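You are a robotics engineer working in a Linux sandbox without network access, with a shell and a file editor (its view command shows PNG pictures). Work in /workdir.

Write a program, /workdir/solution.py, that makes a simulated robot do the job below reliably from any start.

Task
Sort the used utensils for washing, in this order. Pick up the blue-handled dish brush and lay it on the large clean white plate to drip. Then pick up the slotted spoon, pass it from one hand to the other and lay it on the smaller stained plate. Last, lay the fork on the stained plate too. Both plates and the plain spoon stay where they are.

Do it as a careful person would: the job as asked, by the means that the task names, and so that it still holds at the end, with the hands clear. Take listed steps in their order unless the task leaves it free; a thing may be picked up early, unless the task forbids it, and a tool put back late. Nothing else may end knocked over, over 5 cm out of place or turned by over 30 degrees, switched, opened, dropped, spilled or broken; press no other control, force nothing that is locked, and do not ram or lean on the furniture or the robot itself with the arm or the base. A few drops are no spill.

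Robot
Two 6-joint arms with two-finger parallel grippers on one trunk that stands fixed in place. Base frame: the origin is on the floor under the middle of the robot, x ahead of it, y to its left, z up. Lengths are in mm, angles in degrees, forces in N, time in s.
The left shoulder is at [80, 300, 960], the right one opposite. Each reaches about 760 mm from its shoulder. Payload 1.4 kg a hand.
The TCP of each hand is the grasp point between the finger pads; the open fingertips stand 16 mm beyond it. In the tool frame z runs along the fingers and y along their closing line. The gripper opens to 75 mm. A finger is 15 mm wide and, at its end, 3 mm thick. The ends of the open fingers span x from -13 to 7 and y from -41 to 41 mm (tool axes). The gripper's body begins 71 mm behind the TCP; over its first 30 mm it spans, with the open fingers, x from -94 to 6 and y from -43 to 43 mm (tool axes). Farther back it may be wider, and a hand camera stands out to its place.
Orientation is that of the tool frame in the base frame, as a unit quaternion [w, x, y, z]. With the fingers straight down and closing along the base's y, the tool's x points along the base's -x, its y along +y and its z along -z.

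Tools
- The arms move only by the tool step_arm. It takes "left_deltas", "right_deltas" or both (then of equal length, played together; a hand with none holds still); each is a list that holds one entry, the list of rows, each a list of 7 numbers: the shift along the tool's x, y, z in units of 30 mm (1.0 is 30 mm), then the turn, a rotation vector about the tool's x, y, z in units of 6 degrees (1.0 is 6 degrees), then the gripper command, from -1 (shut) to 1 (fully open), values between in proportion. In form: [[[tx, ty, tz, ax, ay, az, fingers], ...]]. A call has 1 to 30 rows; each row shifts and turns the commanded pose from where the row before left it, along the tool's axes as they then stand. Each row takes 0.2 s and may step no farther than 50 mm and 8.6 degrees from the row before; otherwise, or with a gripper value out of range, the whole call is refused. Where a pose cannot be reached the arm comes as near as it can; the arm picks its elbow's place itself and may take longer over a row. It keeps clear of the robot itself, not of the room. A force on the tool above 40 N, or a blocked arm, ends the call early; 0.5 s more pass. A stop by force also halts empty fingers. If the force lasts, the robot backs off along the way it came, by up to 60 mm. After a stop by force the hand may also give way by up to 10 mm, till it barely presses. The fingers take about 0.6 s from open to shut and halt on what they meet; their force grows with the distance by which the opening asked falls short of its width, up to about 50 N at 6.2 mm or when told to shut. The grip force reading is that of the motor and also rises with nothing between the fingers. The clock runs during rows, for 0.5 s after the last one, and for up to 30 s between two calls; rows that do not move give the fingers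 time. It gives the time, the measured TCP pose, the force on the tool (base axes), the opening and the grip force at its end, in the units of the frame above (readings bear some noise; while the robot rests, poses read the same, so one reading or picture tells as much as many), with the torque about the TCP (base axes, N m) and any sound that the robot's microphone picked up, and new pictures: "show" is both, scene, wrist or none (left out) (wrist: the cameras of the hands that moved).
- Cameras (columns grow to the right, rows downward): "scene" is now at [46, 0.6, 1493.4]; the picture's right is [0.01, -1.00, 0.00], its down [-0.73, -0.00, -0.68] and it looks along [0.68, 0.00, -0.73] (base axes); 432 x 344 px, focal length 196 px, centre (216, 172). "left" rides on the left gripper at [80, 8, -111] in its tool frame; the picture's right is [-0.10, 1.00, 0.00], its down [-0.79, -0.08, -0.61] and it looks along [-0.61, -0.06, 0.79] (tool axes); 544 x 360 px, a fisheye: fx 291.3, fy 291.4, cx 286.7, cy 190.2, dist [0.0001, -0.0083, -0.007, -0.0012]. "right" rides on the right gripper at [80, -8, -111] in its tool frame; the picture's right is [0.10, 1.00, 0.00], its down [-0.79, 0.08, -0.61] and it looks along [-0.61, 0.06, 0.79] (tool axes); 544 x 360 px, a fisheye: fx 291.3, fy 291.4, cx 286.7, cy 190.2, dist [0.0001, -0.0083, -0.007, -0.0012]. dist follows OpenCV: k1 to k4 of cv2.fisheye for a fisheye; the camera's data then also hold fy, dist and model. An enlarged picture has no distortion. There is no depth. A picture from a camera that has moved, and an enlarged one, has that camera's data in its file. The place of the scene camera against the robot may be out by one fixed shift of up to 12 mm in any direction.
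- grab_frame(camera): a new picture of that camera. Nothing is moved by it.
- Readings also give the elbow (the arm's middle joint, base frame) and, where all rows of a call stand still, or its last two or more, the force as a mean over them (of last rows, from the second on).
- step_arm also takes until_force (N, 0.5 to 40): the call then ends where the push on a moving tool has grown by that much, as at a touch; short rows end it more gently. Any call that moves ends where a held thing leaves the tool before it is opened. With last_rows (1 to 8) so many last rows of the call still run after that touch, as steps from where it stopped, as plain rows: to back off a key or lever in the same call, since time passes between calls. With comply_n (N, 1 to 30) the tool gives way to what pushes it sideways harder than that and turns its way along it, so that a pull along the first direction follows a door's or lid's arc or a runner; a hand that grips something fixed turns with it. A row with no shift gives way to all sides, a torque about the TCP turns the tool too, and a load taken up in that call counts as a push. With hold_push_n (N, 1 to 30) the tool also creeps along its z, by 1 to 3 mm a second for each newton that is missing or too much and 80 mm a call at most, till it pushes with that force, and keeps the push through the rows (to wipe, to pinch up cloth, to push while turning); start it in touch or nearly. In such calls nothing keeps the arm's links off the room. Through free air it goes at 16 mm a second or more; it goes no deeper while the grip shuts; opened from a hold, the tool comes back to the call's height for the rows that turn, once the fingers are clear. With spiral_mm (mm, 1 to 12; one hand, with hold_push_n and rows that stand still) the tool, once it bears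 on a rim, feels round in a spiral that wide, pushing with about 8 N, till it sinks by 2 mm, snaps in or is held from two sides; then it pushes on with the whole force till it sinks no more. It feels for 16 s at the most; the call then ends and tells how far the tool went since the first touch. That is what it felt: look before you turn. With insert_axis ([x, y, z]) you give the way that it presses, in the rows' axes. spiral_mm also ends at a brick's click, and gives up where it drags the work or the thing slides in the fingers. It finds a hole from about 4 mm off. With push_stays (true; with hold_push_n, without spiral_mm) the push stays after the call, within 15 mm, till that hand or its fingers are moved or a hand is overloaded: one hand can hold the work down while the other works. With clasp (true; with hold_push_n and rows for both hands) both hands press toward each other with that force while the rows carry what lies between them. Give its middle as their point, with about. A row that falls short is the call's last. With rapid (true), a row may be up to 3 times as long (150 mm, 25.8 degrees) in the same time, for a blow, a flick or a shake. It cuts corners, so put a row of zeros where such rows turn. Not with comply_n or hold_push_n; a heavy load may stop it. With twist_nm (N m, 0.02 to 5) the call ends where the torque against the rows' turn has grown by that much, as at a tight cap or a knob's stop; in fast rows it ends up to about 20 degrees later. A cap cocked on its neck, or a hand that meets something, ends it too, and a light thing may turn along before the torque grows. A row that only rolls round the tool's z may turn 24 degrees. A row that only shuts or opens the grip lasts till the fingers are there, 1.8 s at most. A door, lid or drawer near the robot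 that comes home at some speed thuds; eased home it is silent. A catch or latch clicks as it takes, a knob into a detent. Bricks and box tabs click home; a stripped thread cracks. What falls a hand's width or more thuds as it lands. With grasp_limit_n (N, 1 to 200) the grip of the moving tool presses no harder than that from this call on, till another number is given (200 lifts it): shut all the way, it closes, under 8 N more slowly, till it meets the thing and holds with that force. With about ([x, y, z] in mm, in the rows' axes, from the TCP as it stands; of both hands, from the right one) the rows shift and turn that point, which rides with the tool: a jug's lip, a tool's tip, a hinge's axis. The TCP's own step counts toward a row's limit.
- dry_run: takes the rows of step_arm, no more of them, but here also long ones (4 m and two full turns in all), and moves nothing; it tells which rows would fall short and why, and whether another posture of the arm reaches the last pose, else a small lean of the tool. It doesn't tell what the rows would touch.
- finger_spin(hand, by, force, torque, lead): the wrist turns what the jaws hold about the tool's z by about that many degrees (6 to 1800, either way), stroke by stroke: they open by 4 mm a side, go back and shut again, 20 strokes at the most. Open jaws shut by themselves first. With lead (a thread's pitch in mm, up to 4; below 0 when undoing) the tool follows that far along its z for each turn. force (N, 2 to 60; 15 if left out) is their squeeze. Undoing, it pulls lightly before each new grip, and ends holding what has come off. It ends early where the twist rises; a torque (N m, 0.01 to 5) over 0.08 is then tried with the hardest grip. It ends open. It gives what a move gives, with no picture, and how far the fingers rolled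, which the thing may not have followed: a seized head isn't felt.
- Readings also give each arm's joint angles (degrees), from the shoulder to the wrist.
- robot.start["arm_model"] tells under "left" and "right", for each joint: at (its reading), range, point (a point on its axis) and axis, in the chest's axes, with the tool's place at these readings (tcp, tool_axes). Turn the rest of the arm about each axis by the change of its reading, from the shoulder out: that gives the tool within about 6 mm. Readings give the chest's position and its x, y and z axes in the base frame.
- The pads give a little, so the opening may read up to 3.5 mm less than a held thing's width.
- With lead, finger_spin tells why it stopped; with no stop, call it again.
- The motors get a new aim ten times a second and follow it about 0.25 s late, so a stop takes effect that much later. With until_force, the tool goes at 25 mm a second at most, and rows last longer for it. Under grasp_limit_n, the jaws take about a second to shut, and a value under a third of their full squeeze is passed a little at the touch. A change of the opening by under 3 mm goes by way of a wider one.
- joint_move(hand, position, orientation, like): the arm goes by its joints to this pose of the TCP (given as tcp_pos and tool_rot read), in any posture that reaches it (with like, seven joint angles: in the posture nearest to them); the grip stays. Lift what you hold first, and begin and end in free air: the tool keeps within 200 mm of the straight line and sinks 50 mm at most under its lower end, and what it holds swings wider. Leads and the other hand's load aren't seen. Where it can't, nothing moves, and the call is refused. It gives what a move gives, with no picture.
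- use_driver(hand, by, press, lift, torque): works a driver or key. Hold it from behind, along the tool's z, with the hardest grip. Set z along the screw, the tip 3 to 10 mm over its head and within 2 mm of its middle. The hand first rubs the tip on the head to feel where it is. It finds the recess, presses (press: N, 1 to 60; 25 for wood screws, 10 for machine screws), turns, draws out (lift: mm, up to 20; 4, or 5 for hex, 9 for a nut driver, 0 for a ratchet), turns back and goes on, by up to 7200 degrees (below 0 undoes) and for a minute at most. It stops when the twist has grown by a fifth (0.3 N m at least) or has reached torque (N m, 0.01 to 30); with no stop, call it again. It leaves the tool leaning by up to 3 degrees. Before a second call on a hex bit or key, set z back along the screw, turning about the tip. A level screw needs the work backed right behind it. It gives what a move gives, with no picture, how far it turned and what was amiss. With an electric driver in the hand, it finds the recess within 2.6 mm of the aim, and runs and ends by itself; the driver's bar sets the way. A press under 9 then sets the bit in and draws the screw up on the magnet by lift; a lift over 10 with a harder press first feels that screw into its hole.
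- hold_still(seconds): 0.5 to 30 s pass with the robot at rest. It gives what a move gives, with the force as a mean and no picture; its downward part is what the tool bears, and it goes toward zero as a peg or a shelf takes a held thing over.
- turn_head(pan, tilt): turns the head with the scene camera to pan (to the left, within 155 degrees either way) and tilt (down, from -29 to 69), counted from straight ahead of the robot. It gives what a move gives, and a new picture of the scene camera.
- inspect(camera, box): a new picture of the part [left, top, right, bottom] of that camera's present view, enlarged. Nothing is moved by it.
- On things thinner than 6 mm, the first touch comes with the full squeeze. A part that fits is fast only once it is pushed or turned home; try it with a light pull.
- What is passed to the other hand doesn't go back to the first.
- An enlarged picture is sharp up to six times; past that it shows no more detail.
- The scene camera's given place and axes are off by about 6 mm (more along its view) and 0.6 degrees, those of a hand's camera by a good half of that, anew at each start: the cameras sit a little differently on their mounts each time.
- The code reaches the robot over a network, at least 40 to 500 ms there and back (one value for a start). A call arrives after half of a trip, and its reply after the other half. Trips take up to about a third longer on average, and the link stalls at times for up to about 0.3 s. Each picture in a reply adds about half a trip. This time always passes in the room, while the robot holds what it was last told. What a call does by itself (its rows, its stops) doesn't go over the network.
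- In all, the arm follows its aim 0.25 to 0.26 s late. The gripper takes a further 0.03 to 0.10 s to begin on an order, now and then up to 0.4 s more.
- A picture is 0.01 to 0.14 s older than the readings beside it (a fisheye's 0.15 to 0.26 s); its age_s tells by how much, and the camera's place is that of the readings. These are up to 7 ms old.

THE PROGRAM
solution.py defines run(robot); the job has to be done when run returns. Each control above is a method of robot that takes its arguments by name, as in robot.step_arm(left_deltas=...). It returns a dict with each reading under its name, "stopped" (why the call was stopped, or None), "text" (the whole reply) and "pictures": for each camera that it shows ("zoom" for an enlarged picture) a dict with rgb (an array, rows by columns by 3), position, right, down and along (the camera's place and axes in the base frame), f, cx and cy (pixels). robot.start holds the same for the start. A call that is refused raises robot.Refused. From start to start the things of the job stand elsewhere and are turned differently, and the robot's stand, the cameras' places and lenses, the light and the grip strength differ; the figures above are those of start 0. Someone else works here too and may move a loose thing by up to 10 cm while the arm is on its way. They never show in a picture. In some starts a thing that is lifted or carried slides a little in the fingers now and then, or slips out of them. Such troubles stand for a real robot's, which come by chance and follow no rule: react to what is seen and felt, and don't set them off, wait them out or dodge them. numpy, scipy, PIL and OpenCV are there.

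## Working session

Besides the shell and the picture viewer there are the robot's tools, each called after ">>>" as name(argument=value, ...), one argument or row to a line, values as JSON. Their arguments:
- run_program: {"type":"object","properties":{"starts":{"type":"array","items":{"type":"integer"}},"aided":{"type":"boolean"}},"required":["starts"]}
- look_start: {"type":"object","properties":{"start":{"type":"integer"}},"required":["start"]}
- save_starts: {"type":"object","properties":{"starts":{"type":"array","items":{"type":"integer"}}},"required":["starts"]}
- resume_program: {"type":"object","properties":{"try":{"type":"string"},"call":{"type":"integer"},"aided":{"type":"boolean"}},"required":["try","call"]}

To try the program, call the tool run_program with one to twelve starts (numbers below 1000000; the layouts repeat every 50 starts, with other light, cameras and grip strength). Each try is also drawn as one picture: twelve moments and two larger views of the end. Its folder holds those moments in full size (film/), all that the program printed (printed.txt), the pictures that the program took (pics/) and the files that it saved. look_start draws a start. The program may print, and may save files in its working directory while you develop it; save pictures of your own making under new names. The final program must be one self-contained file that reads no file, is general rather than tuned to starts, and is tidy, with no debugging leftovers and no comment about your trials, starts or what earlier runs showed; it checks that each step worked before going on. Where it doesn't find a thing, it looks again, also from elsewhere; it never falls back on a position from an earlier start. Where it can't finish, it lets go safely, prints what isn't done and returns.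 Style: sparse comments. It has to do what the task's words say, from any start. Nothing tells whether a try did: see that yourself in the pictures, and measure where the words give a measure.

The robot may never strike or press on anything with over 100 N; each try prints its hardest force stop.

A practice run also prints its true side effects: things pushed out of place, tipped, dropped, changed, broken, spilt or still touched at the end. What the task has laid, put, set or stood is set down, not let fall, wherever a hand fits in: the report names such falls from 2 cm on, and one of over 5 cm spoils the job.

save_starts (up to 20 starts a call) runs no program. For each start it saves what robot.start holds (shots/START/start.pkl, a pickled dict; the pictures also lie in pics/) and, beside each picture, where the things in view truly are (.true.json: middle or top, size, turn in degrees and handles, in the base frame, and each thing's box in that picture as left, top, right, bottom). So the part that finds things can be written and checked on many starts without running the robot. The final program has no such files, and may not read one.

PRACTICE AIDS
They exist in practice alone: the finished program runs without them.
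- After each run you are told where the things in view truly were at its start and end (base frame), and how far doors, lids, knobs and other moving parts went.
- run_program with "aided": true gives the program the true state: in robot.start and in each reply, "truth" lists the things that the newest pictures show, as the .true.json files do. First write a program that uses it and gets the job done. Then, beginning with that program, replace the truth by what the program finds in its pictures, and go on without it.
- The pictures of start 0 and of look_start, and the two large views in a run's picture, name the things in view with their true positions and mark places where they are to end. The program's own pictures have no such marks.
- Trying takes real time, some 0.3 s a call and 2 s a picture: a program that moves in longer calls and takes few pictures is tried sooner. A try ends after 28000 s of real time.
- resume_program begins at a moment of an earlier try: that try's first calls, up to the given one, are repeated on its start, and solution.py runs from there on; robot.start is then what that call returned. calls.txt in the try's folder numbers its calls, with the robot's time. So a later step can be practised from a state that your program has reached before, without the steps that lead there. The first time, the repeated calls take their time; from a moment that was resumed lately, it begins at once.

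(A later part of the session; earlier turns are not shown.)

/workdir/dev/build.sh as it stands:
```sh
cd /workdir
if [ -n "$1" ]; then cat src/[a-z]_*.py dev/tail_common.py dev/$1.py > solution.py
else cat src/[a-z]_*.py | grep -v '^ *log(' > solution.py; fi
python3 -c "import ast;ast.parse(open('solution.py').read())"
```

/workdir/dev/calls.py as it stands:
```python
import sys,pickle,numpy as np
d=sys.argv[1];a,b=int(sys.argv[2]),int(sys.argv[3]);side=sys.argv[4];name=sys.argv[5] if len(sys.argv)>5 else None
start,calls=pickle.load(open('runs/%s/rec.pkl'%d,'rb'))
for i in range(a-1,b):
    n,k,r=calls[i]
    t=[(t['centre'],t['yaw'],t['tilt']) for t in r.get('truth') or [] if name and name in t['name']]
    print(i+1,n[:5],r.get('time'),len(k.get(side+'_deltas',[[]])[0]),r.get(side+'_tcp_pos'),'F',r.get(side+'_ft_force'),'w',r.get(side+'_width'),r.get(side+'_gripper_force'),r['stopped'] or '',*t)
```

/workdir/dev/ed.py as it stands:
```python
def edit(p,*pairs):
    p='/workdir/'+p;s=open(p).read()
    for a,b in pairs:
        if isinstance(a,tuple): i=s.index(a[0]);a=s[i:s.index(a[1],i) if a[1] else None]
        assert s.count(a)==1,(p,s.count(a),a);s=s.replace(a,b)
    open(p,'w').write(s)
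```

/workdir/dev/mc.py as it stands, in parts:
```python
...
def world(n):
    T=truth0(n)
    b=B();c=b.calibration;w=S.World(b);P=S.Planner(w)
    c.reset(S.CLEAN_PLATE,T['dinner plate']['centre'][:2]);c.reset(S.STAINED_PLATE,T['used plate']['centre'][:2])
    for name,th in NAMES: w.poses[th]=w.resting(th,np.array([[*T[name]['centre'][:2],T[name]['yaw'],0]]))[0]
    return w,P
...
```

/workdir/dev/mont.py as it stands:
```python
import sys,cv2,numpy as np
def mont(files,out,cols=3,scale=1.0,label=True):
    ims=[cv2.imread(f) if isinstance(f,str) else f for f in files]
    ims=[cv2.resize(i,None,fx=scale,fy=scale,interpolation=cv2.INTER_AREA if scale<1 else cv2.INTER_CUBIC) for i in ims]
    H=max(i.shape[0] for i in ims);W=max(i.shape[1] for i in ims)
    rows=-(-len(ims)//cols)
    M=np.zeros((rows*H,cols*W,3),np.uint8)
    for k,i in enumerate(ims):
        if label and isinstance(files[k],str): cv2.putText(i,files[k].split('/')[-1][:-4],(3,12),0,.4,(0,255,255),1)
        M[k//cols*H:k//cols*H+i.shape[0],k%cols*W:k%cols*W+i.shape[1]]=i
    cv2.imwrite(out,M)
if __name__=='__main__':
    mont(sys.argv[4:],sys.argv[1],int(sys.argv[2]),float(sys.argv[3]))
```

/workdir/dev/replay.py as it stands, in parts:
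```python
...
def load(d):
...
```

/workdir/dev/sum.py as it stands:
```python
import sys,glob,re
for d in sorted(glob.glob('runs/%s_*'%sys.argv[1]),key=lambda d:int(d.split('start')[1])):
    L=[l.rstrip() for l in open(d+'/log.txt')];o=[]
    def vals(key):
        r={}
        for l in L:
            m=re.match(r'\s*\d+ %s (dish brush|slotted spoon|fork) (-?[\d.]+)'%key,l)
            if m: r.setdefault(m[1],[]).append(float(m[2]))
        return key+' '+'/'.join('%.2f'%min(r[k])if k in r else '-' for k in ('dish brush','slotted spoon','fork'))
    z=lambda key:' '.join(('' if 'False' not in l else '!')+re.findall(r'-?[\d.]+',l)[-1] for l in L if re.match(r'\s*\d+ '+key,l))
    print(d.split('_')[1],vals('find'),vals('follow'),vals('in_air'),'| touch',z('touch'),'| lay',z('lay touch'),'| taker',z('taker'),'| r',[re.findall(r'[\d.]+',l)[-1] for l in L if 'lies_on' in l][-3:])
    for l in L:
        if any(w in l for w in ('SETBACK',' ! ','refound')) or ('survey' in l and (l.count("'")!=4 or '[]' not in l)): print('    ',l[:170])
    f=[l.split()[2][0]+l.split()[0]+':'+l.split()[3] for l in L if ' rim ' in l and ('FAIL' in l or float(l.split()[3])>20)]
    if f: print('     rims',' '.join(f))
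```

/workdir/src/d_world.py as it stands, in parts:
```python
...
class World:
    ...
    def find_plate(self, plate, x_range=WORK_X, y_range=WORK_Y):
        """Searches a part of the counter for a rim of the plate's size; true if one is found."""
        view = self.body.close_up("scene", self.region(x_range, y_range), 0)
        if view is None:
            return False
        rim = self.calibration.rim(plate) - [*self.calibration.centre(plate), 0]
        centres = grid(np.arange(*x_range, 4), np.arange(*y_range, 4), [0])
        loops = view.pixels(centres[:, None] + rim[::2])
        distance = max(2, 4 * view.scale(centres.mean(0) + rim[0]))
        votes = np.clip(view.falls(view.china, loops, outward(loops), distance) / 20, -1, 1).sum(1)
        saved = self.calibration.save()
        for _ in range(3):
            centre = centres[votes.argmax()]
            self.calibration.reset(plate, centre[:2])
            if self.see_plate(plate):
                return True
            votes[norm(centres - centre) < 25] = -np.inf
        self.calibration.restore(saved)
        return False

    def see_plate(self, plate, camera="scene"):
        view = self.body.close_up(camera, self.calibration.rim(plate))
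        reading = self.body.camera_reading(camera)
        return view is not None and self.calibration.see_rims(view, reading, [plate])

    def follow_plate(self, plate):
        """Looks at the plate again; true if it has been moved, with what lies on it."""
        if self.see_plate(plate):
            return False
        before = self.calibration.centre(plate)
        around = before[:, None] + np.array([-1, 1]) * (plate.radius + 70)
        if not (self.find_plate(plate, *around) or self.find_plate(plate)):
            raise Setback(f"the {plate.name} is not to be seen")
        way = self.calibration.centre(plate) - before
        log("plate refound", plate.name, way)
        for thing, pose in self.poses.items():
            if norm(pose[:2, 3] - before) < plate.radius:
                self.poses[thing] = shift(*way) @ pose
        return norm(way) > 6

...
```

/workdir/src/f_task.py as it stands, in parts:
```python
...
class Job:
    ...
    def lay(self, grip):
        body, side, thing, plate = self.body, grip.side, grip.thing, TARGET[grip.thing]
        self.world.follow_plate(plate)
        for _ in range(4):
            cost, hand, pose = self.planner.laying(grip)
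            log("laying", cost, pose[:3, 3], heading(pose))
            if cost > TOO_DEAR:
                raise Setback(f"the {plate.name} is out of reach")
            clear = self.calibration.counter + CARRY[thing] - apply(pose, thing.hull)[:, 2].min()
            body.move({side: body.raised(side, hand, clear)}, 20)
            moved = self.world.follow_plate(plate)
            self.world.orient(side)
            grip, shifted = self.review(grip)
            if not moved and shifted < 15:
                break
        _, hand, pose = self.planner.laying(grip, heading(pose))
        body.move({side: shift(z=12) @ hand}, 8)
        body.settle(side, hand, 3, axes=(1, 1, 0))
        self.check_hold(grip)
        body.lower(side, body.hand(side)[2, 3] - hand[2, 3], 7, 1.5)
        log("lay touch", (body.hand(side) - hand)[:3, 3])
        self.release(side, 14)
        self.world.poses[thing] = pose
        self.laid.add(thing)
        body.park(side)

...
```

View /workdir/dev/v.png

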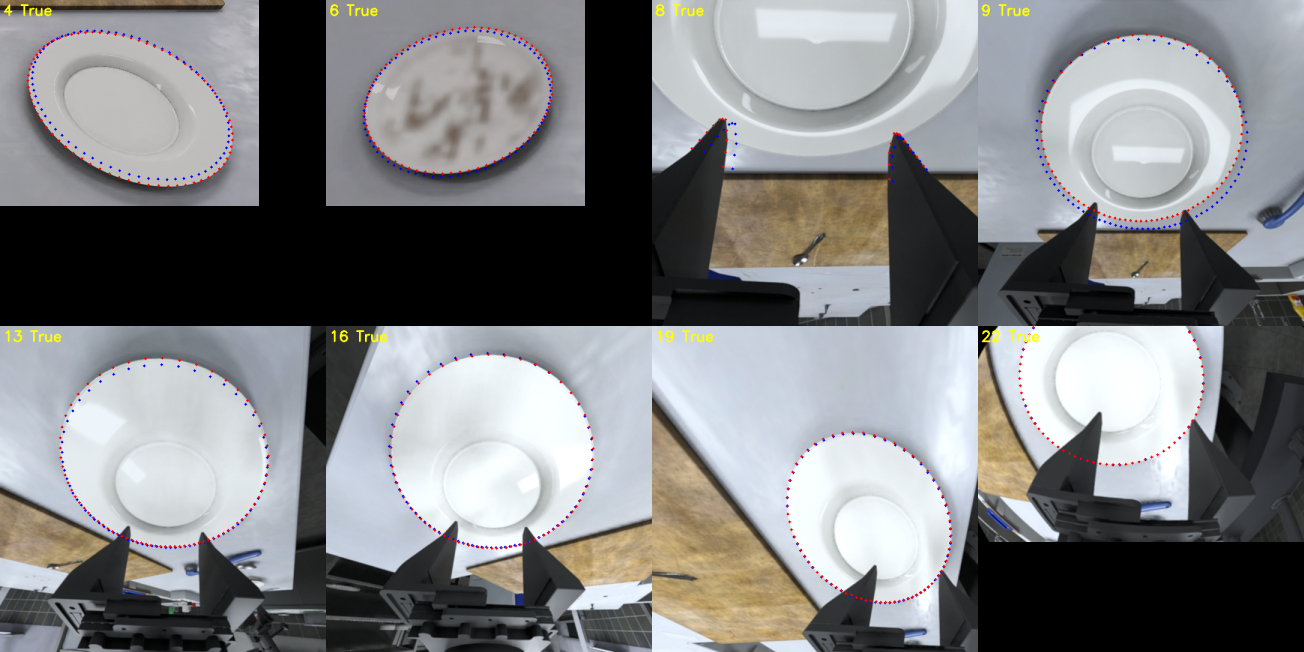

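```bash
cd /workdir; python3 dev/cal.py runs/015_start15 scene 57 66 | cut -c1-40
```

```text
57 scene False scene [ 0.2  0.6  0.6 -9.
59 scene False scene [ 0.2  0.6  0.6 -9.
60 scene False scene [ 0.2  0.6  0.6 -9.
61 scene False scene [ 0.2  0.6  0.6 -9.
63 scene False scene [ 0.2  0.6  0.6 -9.
64 scene False scene [ 0.2  0.6  0.6 -9.
65 scene False scene [ 0.2  0.6  0.6 -9.
Starting over with the dish brush: the l
end
```

View /workdir/dev/v.png

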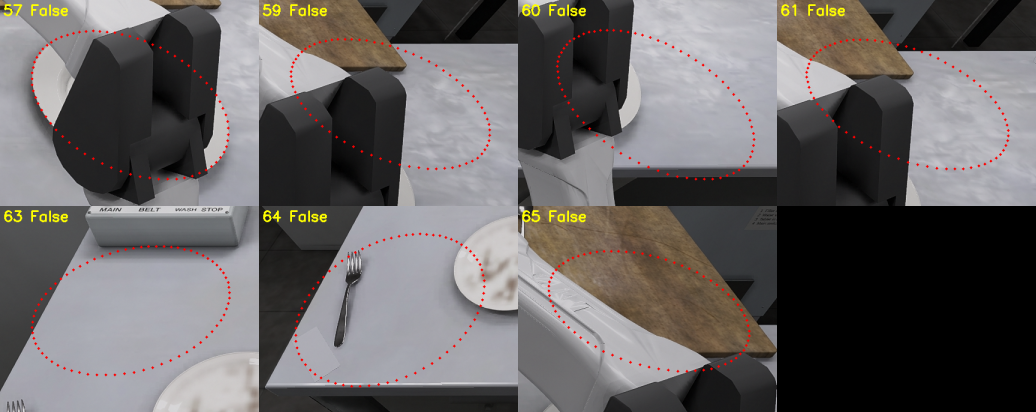

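```bash
cd /workdir; python3 - <<'E'
import sys; sys.path.insert(0,'dev')
from ed import edit
edit('src/f_task.py',("""TARGET[grip.thing]
        self.world.follow_plate(plate)
""","""TARGET[grip.thing]
"""),("moved = self.world.follow_plate(plate)","moved = self.world.follow_plate(plate, side)"))
edit('src/d_world.py',("def follow_plate(self, plate):","def follow_plate(self, plate, *sides):"),
("""        if self.see_plate(plate):
            return False
        before""","""        if any(self.see_plate(plate, camera) for camera in ("scene", *sides)):
            return False
        before"""))
E
sh dev/build.sh t_full
```

```text
(no output)
```

>>> run_program(
  starts=[15,25,35],
  aided=true,
)

```text
start 15: the program ran to its end; ended at 223 s after 160 calls; force stops 0; side effects: none; picture: runs/016_start15/film.png
truly, at the start (base frame, mm): dish brush middle [502.0, -128.0, 888.0], turned 1.0 degrees; dinner plate middle [471.0, -434.0, 880.0], turned 145.0 degrees; slotted spoon middle [496.0, -39.0, 878.0], turned -178.0 degrees; used plate middle [509.0, 200.0, 878.0], turned 2.0 degrees; fork middle [443.0, 459.0, 878.0], turned 12.0 degrees; top bench drawer unit drawer middle [568.0, 200.0, 744.0], slid to 0.0 (shut 0.0, open 475.0)
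truly, at the end (base frame, mm): dish brush middle [477.0, -435.0, 908.0], turned -19.0 degrees; dinner plate middle [471.0, -434.0, 880.0], turned 145.0 degrees; slotted spoon middle [513.0, 185.0, 890.0], turned -14.0 degrees; used plate middle [509.0, 200.0, 878.0], turned 2.0 degrees; fork middle [520.0, 225.0, 887.0], turned -9.0 degrees
truly, parts that move: top bench drawer unit drawer slides from 0 (shut) to 475 (open) mm: 0 at the start, 0 to 0 on the way, 0 at the end; second bench drawer unit drawer slides from 0 (shut) to 475 (open) mm: 0 at the start, 0 to 0 on the way, 0 at the end; red stop button slides from 0 (shut) to 4 (open) mm: -0 at the start, -0 to -0 on the way, -0 at the end; green wash button slides from 0 (shut) to 4 (open) mm: -0 at the start, -0 to -0 on the way, -0 at the end; left bench cupboard door turns from 0 (shut) to 108 (open) degrees: 0 at the start, 0 to 0 on the way, 0 at the end; right bench cupboard door turns from 0 (shut) to 108 (open) degrees: 0 at the start, 0 to 0 on the way, 0 at the end; third bench drawer unit drawer slides from 0 (shut) to 475 (open) mm: 0 at the start, 0 to 0 on the way, 0 at the end; belt switch turns from 0 (shut) to 50 (open) degrees: 0 at the start, 0 to 0 on the way, 0 at the end

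start 25: the program ran to its end; ended at 524 s after 264 calls; force stops 0; side effects: none; picture: runs/016_start25/film.png
truly, at the start (base frame, mm): dish brush middle [597.0, -33.0, 888.0], turned -4.0 degrees; dinner plate middle [587.0, -354.0, 880.0], turned -1.0 degrees; slotted spoon middle [477.0, 112.0, 878.0], turned -26.0 degrees; used plate middle [645.0, 299.0, 878.0], turned 94.0 degrees; fork middle [437.0, 440.0, 878.0], turned -78.0 degrees; top bench drawer unit drawer middle [668.0, 300.0, 744.0], slid to 0.0 (shut 0.0, open 475.0); right bench cupboard door middle [469.0, -417.0, 491.0], turned to 0.0 degrees (shut 0.0, open 108.0)
truly, at the end (base frame, mm): dish brush middle [592.0, -353.0, 908.0], turned -9.0 degrees; dinner plate middle [587.0, -354.0, 880.0], turned 0.0 degrees; slotted spoon middle [655.0, 317.0, 889.0], turned -179.0 degrees; used plate middle [645.0, 299.0, 878.0], turned 94.0 degrees; fork middle [655.0, 272.0, 887.0], turned 0.0 degrees
truly, parts that move: top bench drawer unit drawer slides from 0 (shut) to 475 (open) mm: 0 at the start, 0 to 0 on the way, 0 at the end; right bench cupboard door turns from 0 (shut) to 108 (open) degrees: 0 at the start, 0 to 0 on the way, 0 at the end; second bench drawer unit drawer slides from 0 (shut) to 475 (open) mm: 0 at the start, 0 to 0 on the way, 0 at the end; red stop button slides from 0 (shut) to 4 (open) mm: -0 at the start, -0 to -0 on the way, -0 at the end; green wash button slides from 0 (shut) to 4 (open) mm: -0 at the start, -0 to -0 on the way, -0 at the end; left bench cupboard door turns from 0 (shut) to 108 (open) degrees: 0 at the start, 0 to 0 on the way, 0 at the end; belt switch turns from 0 (shut) to 50 (open) degrees: 0 at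 the start, 0 to 0 on the way, 0 at the end; third bench drawer unit drawer slides from 0 (shut) to 475 (open) mm: 0 at the start, 0 to 0 on the way, 0 at the end
Starting over with the slotted spoon: stopped in row 9 (right hand): the held thing left the tool; the commanded pose is now the measured one
Starting over with the slotted spoon: stopped in row 10 (right hand): the held thing left the tool; the commanded pose is now the measured one
Starting over with the slotted spoon: stopped in row 9 (right hand): the held thing left the tool; the commanded pose is now the measured one

start 35: the program ran to its end; ended at 281 s after 181 calls; force stops 0; side effects: none; picture: runs/016_start35/film.png
truly, at the start (base frame, mm): dish brush middle [627.0, -130.0, 888.0], turned 0.0 degrees; dinner plate middle [545.0, -361.0, 880.0], turned -101.0 degrees; slotted spoon middle [647.0, -40.0, 878.0], turned 0.0 degrees; used plate middle [546.0, 183.0, 878.0], turned -86.0 degrees; fork middle [563.0, 432.0, 878.0], turned 87.0 degrees; top bench drawer unit drawer middle [568.0, 200.0, 744.0], slid to 0.0 (shut 0.0, open 475.0)
truly, at the end (base frame, mm): dish brush middle [554.0, -361.0, 908.0], turned -6.0 degrees; dinner plate middle [545.0, -361.0, 880.0], turned -101.0 degrees; slotted spoon middle [554.0, 198.0, 889.0], turned 170.0 degrees; used plate middle [546.0, 183.0, 878.0], turned -86.0 degrees; fork middle [560.0, 156.0, 887.0], turned -7.0 degrees
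truly, parts that move: top bench drawer unit drawer slides from 0 (shut) to 475 (open) mm: 0 at the start, 0 to 0 on the way, 0 at the end; second bench drawer unit drawer slides from 0 (shut) to 475 (open) mm: 0 at the start, 0 to 0 on the way, 0 at the end; red stop button slides from 0 (shut) to 4 (open) mm: -0 at the start, -0 to -0 on the way, -0 at the end; green wash button slides from 0 (shut) to 4 (open) mm: -0 at the start, -0 to -0 on the way, -0 at the end; belt switch turns from 0 (shut) to 50 (open) degrees: 0 at the start, 0 to 0 on the way, 0 at the end; third bench drawer unit drawer slides from 0 (shut) to 475 (open) mm: 0 at the start, 0 to 0 on the way, 0 at the end; main switch turns from 0 (shut) to 90 (open) degrees: 0 at the start, 0 to 0 on the way, 0 at the end
```

```bash
cd /workdir; python3 dev/sum.py 016; grep -v " rim " runs/016_start25/log.txt | sed -n '/choose slotted/,/taker/p' | cut -c1-110; for n in $(grep SETBACK runs/016_start25/log.txt | awk '{print $1}'); do python3 dev/calls.py 016_start25 $((n-2)) $n right slotted | sed 's/stopped in.*one//' ; done; grep -v " rim " runs/016_start35/log.txt | cut -c1-100 | head -60
```

```text
start15 find 0.80/0.71/0.81 follow 0.81/0.57/0.70 in_air 0.77/0.60/0.71 | touch 0.4 1.1 | lay 1.4 -0.5 -0.4 | taker -0.4 | r ['10.2', '18.3', '25.2']
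start25 find 0.83/0.66/0.77 follow 0.62/0.53/0.58 in_air 0.72/0.64/0.70 | touch -1.2 1.3 1.2 0.9 1.1 0.8 | lay -0.7 -0.8 -1.2 | taker -0.1 | r ['10.6', '18.4', '29.7']
      96   ! stopped in row 9 (right hand): the held thing left the tool; the commanded pose is now the measured one
      96 SETBACK slotted spoon: stopped in row 9 (right hand): the held thing left the tool; the commanded pose is now the measured one
     124   ! stopped in row 10 (right hand): the held thing left the tool; the commanded pose is now the measured one
     124 SETBACK slotted spoon: stopped in row 10 (right hand): the held thing left the tool; the commanded pose is now the measured one
     154   ! stopped in row 9 (right hand): the held thing left the tool; the commanded pose is now the measured one
     154 SETBACK slotted spoon: stopped in row 9 (right hand): the held thing left the tool; the commanded pose is now the measured one
     rims r11:24
start35 find 0.78/0.60/0.78 follow 0.73/0.62/0.64 in_air 0.75/0.66/0.61 | touch 1. -1. | lay -0.8 -1.1 -0.2 | taker -0.4 | r ['12.5', '15.8', '30.3']
 81 choose slotted spoon right [-42.   0.  45.  20.] 28.40
 85 follow slotted spoon 0.53 [-1.2 -2.7  0.1] 0.25
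 87 follow slotted spoon 0.64 [ 4.5 -1.4  0. ] 0.29
 94 touch True [-0.6  0.2  1.3]
 95 hold right 15.60 15.15
 96   ! stopped in row 9 (right hand): the held thing left the tool; the commanded pose is now the measured on
 96 SETBACK slotted spoon: stopped in row 9 (right hand): the held thing left the tool; the commanded pose is 
110 find slotted spoon 0.79 -3.49
110 choose slotted spoon right [-42.   0.  45.   0.] 12.39
114 follow slotted spoon 0.70 [ 0.4 -0.8 -0.1] 0.01
116 follow slotted spoon 0.65 [ 0.4 -1.6  0. ] -0.38
122 touch True [-0.2  2.9  1.2]
123 hold right 15.00 15.15
124   ! stopped in row 10 (right hand): the held thing left the tool; the commanded pose is now the measured o
124 SETBACK slotted spoon: stopped in row 10 (right hand): the held thing left the tool; the commanded pose is
138 find slotted spoon 0.80 2.03
138 choose slotted spoon right [-42.   0.  45.   0.] 12.39
142 follow slotted spoon 0.71 [ 1.2 -0.6  0. ] 0.15
144 follow slotted spoon 0.65 [ 1.  -2.5  0. ] -0.47
152 touch True [0.9 1.8 0.9]
153 hold right 15.60 15.15
154   ! stopped in row 9 (right hand): the held thing left the tool; the commanded pose is now the measured on
154 SETBACK slotted spoon: stopped in row 9 (right hand): the held thing left the tool; the commanded pose is 
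168 find slotted spoon 0.79 4.85
168 choose slotted spoon right [-42.   0.  45.   0.] 12.59
172 follow slotted spoon 0.72 [ 0.7 -0.8 -0. ] -0.06
174 follow slotted spoon 0.65 [-0.4 -1.7  0. ] -0.25
179 touch True [0.3 2.9 1.1]
180 hold right 15.50 15.15
181 hold right 15.00 15.15
181 passing 11.09 [523.9  31.  913.9] 90.00
183 hold right 15.00 15.15
184 in_air slotted spoon 0.83 [-1.2  1.   0.5 -3.9  1.6  0.5]
184 hold right 15.00 15.09
188 in_air slotted spoon 0.68 [ 2.7 -2.4  0.3  0.9  2.7 -0.3]
190 in_air slotted spoon 0.66 [-0.7  0.4 -1.6 -1.3 -0.5  0.1]
190 hold right 15.00 15.09
192 taker off [-1.3 -1.6 -0.1]
94 step_ 156.3 2 [428.9, 138.6, 894.4] F [1.2, 7.5, 7.3] w 47.7 0.1  ([477.0, 112.0, 878.0], -26.0, 0)
95 step_ 158.3 5 [432.0, 140.6, 894.8] F [-2.3, -1.9, 3.0] w 15.6 52.5  ([487.0, 129.0, 878.0], -3.0, 1)
96 step_ 160.8 9 [432.2, 142.2, 939.7] F [2.1, 4.1, 1.0] w 0.0 37.4  ([484.0, 127.0, 878.0], -4.0, 0)
122 step_ 223.7 2 [428.8, 142.4, 894.5] F [0.2, 6.7, 6.1] w 41.2 0.8  ([484.0, 127.0, 878.0], -4.0, 0)
123 step_ 225.7 5 [430.5, 141.8, 894.1] F [-0.6, 2.4, 4.8] w 15.0 53.0  ([486.0, 130.0, 878.0], -4.0, 1)
124 step_ 228.8 10 [430.3, 141.9, 941.8] F [-0.5, -0.9, -0.8] w 0.0 29.8  ([480.0, 130.0, 878.0], -4.0, 0)
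152 step_ 293.4 2 [426.6, 144.2, 894.3] F [1.5, 8.9, 7.6] w 41.3 0.9  ([480.0, 130.0, 878.0], -4.0, 0)
153 step_ 295.4 5 [427.4, 142.9, 894.3] F [1.0, 4.3, 5.6] w 15.6 52.8  ([480.0, 131.0, 878.0], -4.0, 1)
154 step_ 298.0 9 [428.2, 144.8, 947.7] F [0.8, 0.3, -0.5] w 0.1 29.2  ([478.0, 131.0, 877.0], -5.0, 0)
 22 survey {'left', 'right'} [] 867.20
 29 find dish brush 0.92 0.00
 37 find slotted spoon 0.80 0.00
 45 find fork 0.82 0.00
 47 find dish brush 0.90 0.00
 47 choose dish brush right [ 0.  0. 36.  0.] 6.42
 51 follow dish brush 0.74 [-3.9 -2.2 -0.1] -0.31
 53 follow dish brush 0.73 [-4.5 -1.6  0. ] -0.26
 60 hold right 19.20 18.15
 61 hold right 19.20 18.15
 61 laying 0.12 [ 549.3 -360.8  887.8] -5.00
 64 hold right 19.20 18.15
 65 in_air dish brush 0.75 [12.1  1.1  1.2 -1.7  0.7  0.5]
 65 hold right 19.20 19.96
 68 hold right 19.20 19.96
 75 lay touch [ 4.8 -1.4 -0.8]
 81 find dish brush 0.80 0.00
 81 lies_on dish brush [122.2 128.6  12.7]
 83 find slotted spoon 0.80 0.00
 83 choose slotted spoon right [-42.   0.  45.   0.] 7.84
 87 follow slotted spoon 0.71 [-1.6  1.8 -0.6] 0.20
 89 follow slotted spoon 0.62 [ 0.8 -1.8  0. ] -0.09
 97 touch True [4.6 1.1 1. ]
 98 hold right 15.70 15.15
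100 hold right 15.70 15.15
100 passing 6.32 [524.1  11.  914.4] 90.00
102 hold right 15.70 15.15
103 in_air slotted spoon 0.82 [-2.5  4.5 -1.1 -1.2  2.5 -2.4]
103 hold right 15.70 15.02
107 in_air slotted spoon 0.67 [ 2.   0.3  1.   0.5 -0.7  1.5]
109 in_air slotted spoon 0.66 [ 1.   0.4  0.2  0.5 -0.2  0.5]
109 hold right 15.70 15.02
111 taker off [ 0.4  0.3 -0.4]
112 hold left 9.40 8.65
113 hold left 9.40 8.65
116 hold left 9.40 8.65
117 in_air slotted spoon 0.81 [-3.9  1.  -1.8 -1.7 -2.2  0.7]
117 hold left 9.40 9.80
117 laying 0.08 [547.1 202.3 879.6] 170.00
120 hold left 9.40 9.80
121 in_air slotted spoon 0.68 [ 1.1  0.2 -0.9 -1.6  2.7 -0.8]
121 hold left 9.40 9.46
122 hold left 9.40 9.46
127 lay touch [ 2.7 -0.8 -1.1]
133 find slotted spoon 0.60 0.00
133 lies_on slotted spoon [98.5 92.6 15.6]
135 find fork 0.78 0.00
135 choose fork left [-25.   0.  27.   0.] 5.75
138 follow fork 0.68 [ 2.8 -8.4  0. ] -2.17
140 follow fork 0.64 [-0.5  2.1  0. ] 0.40
145 touch True [-2.8 -0.3 -1. ]
146 hold left 9.00 7.89
147 hold left 9.00 7.89
147 laying 3.62 [542.  159.3 878.6] -5.00
150 hold left 9.00 7.89
151 in_air fork 0.61 [ 1.3 -1.7  0.2 -0.4  5.5  0.4]
151 hold left 9.00 8.06
154 hold left 9.00 8.06
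161 lay touch [ 7.3 -2.5 -0.2]
167 find fork 0.82 0.00
```

```bash
cd /workdir; cat > dev/lifts.py <<'E'
import pickle,glob,numpy as np,sys,os
from scipy.spatial.transform import Rotation as R
for d in sorted(sum([glob.glob('/workdir/runs/%s_*'%p) for p in sys.argv[1:]],[])):
    if not os.path.exists(d+'/rec.pkl'): continue
    start,calls=pickle.load(open(d+'/rec.pkl','rb'));out=[]
    C=[(i,k,r) for i,(n,k,r) in enumerate(calls) if n=='step_arm']
    for j in range(1,len(C)-2):
        i,k,r=C[j]
        for s in ('left','right'):
            if s+'_deltas' in k and k[s+'_deltas'][0][-1][6]==-1 and C[j-1][2][s+'_width']>25 and r[s+'_tcp_pos'][2]<912:
                T=[t for t in r.get('truth') or [] if t['name'] in('fork','slotted spoon','dish brush')]
                if not T: continue
                t=min(T,key=lambda t:np.hypot(*(np.array(t['centre'])-r[s+'_tcp_pos'])[:2]))
                if t['centre'][2]>895 or t['name']=='dish brush': continue
                w,x,y,z=r[s+'_tool_rot'];M=R.from_quat([x,y,z,w]).as_matrix()
                r2=C[j+1][2];t2=[u for u in r2.get('truth') or [] if u['name']==t['name']]
                out.append('%s g%.0f w%.1f ln%.0f %s'%(t['name'][0],r[s+'_gripper_force'],r[s+'_width'],np.degrees(np.arccos(-M[2,2])),'SLIP' if r2[s+'_width']<1.5 else 'tilt%d'%(t2[0]['tilt'] if t2 else -1)))
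    print(d[-11:].lstrip('/s'),' | '.join(out))
E
python3 dev/lifts.py 009 010 012 013 016
```

```text
009_start0 s g50 w8.1 ln41 tilt0 | f g50 w7.9 ln25 tilt0
009_start1 
010_start1 s g58 w20.1 ln42 tilt2 | f g58 w9.7 ln21 tilt1
010_start2 s g57 w9.3 ln46 tilt2 | f g57 w9.4 ln22 tilt1
010_start3 s g53 w20.7 ln42 SLIP | s g53 w19.6 ln43 tilt3 | f g53 w7.8 ln35 tilt2
010_start4 s g59 w20.6 ln41 tilt3 | f g59 w8.6 ln22 tilt2
012_start10 s g57 w15.2 ln42 SLIP | s g57 w15.3 ln42 tilt2 | f g57 w8.6 ln25 SLIP | f g57 w7.4 ln25 tilt3
012_start11 s g52 w15.4 ln36 tilt3 | f g52 w8.5 ln18 tilt2
012_start12 s g59 w15.3 ln40 tilt3 | f g59 w7.5 ln21 tilt1
012_start13 s g51 w15.2 ln39 tilt3 | f g51 w8.5 ln24 tilt2
012_start3 s g53 w15.3 ln42 tilt1 | f g53 w7.2 ln37 SLIP | f g54 w7.4 ln37 tilt3
012_start5 s g60 w15.2 ln43 tilt2 | f g60 w8.5 ln21 tilt0
012_start6 s g52 w15.0 ln41 tilt1 | f g52 w8.5 ln21 tilt0
012_start7 s g57 w15.3 ln43 tilt3 | f g57 w8.7 ln23 tilt1
012_start8 s g54 w7.8 ln39 tilt1 | f g54 w8.2 ln21 tilt1
012_start9 s g60 w15.3 ln42 tilt1 | f g59 w9.2 ln26 tilt1
013_start14 s g55 w15.3 ln41 tilt2 | f g55 w7.5 ln25 tilt1
013_start15 s g59 w7.8 ln42 tilt1 | s g59 w8.1 ln39 tilt1 | f g59 w9.6 ln18 tilt1
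013_start16 s g59 w15.3 ln42 tilt3 | f g59 w7.4 ln24 tilt1
013_start17 s g54 w15.3 ln39 tilt2 | f g54 w9.1 ln19 tilt2
013_start18 s g52 w8.8 ln48 tilt1 | f g52 w8.4 ln24 tilt1
013_start20 s g54 w15.0 ln46 SLIP | s g54 w15.3 ln46 SLIP | s g54 w15.1 ln46 tilt3 | f g54 w7.8 ln27 SLIP | f g54 w7.7 ln27 tilt2
013_start25 s g53 w15.2 ln50 tilt2 | s g53 w15.1 ln47 tilt3 | f g53 w8.1 ln33 tilt1
013_start26 s g60 w7.7 ln44 tilt2 | f g60 w8.2 ln23 tilt1
013_start27 s g55 w8.0 ln46 tilt1 | f g55 w8.8 ln19 tilt0
013_start29 s g57 w15.0 ln41 tilt1 | f g57 w7.5 ln35 tilt2
013_start35 s g54 w15.4 ln38 tilt2 | f g54 w8.2 ln27 tilt0
013_start39 s g60 w15.5 ln45 tilt3 | f g60 w9.5 ln40 tilt1
016_start15 s g59 w7.8 ln42 tilt2 | f g59 w7.8 ln20 tilt1
016_start25 s g52 w15.6 ln50 SLIP | s g53 w15.0 ln49 SLIP | s g53 w15.6 ln50 SLIP | s g54 w15.5 ln49 tilt1 | f g54 w8.6 ln33 tilt1
016_start35 s g54 w15.7 ln45 tilt3 | f g54 w9.0 ln28 tilt1
```

```bash
cd /workdir; ls; wc -l src/*.py; cat dev/build.sh
```

```text
dev
pics
runs
shots
solution.py
src
start0
  217 src/a_geom.py
  323 src/b_vision.py
  191 src/c_robot.py
  200 src/d_world.py
  167 src/e_plan.py
  257 src/f_task.py
 1355 total
cd /workdir
if [ -n "$1" ]; then cat src/[a-z]_*.py dev/tail_common.py dev/$1.py > solution.py
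else cat src/[a-z]_*.py | grep -v '^ *log(' > solution.py; fi
python3 -c "import ast;ast.parse(open('solution.py').read())"
```

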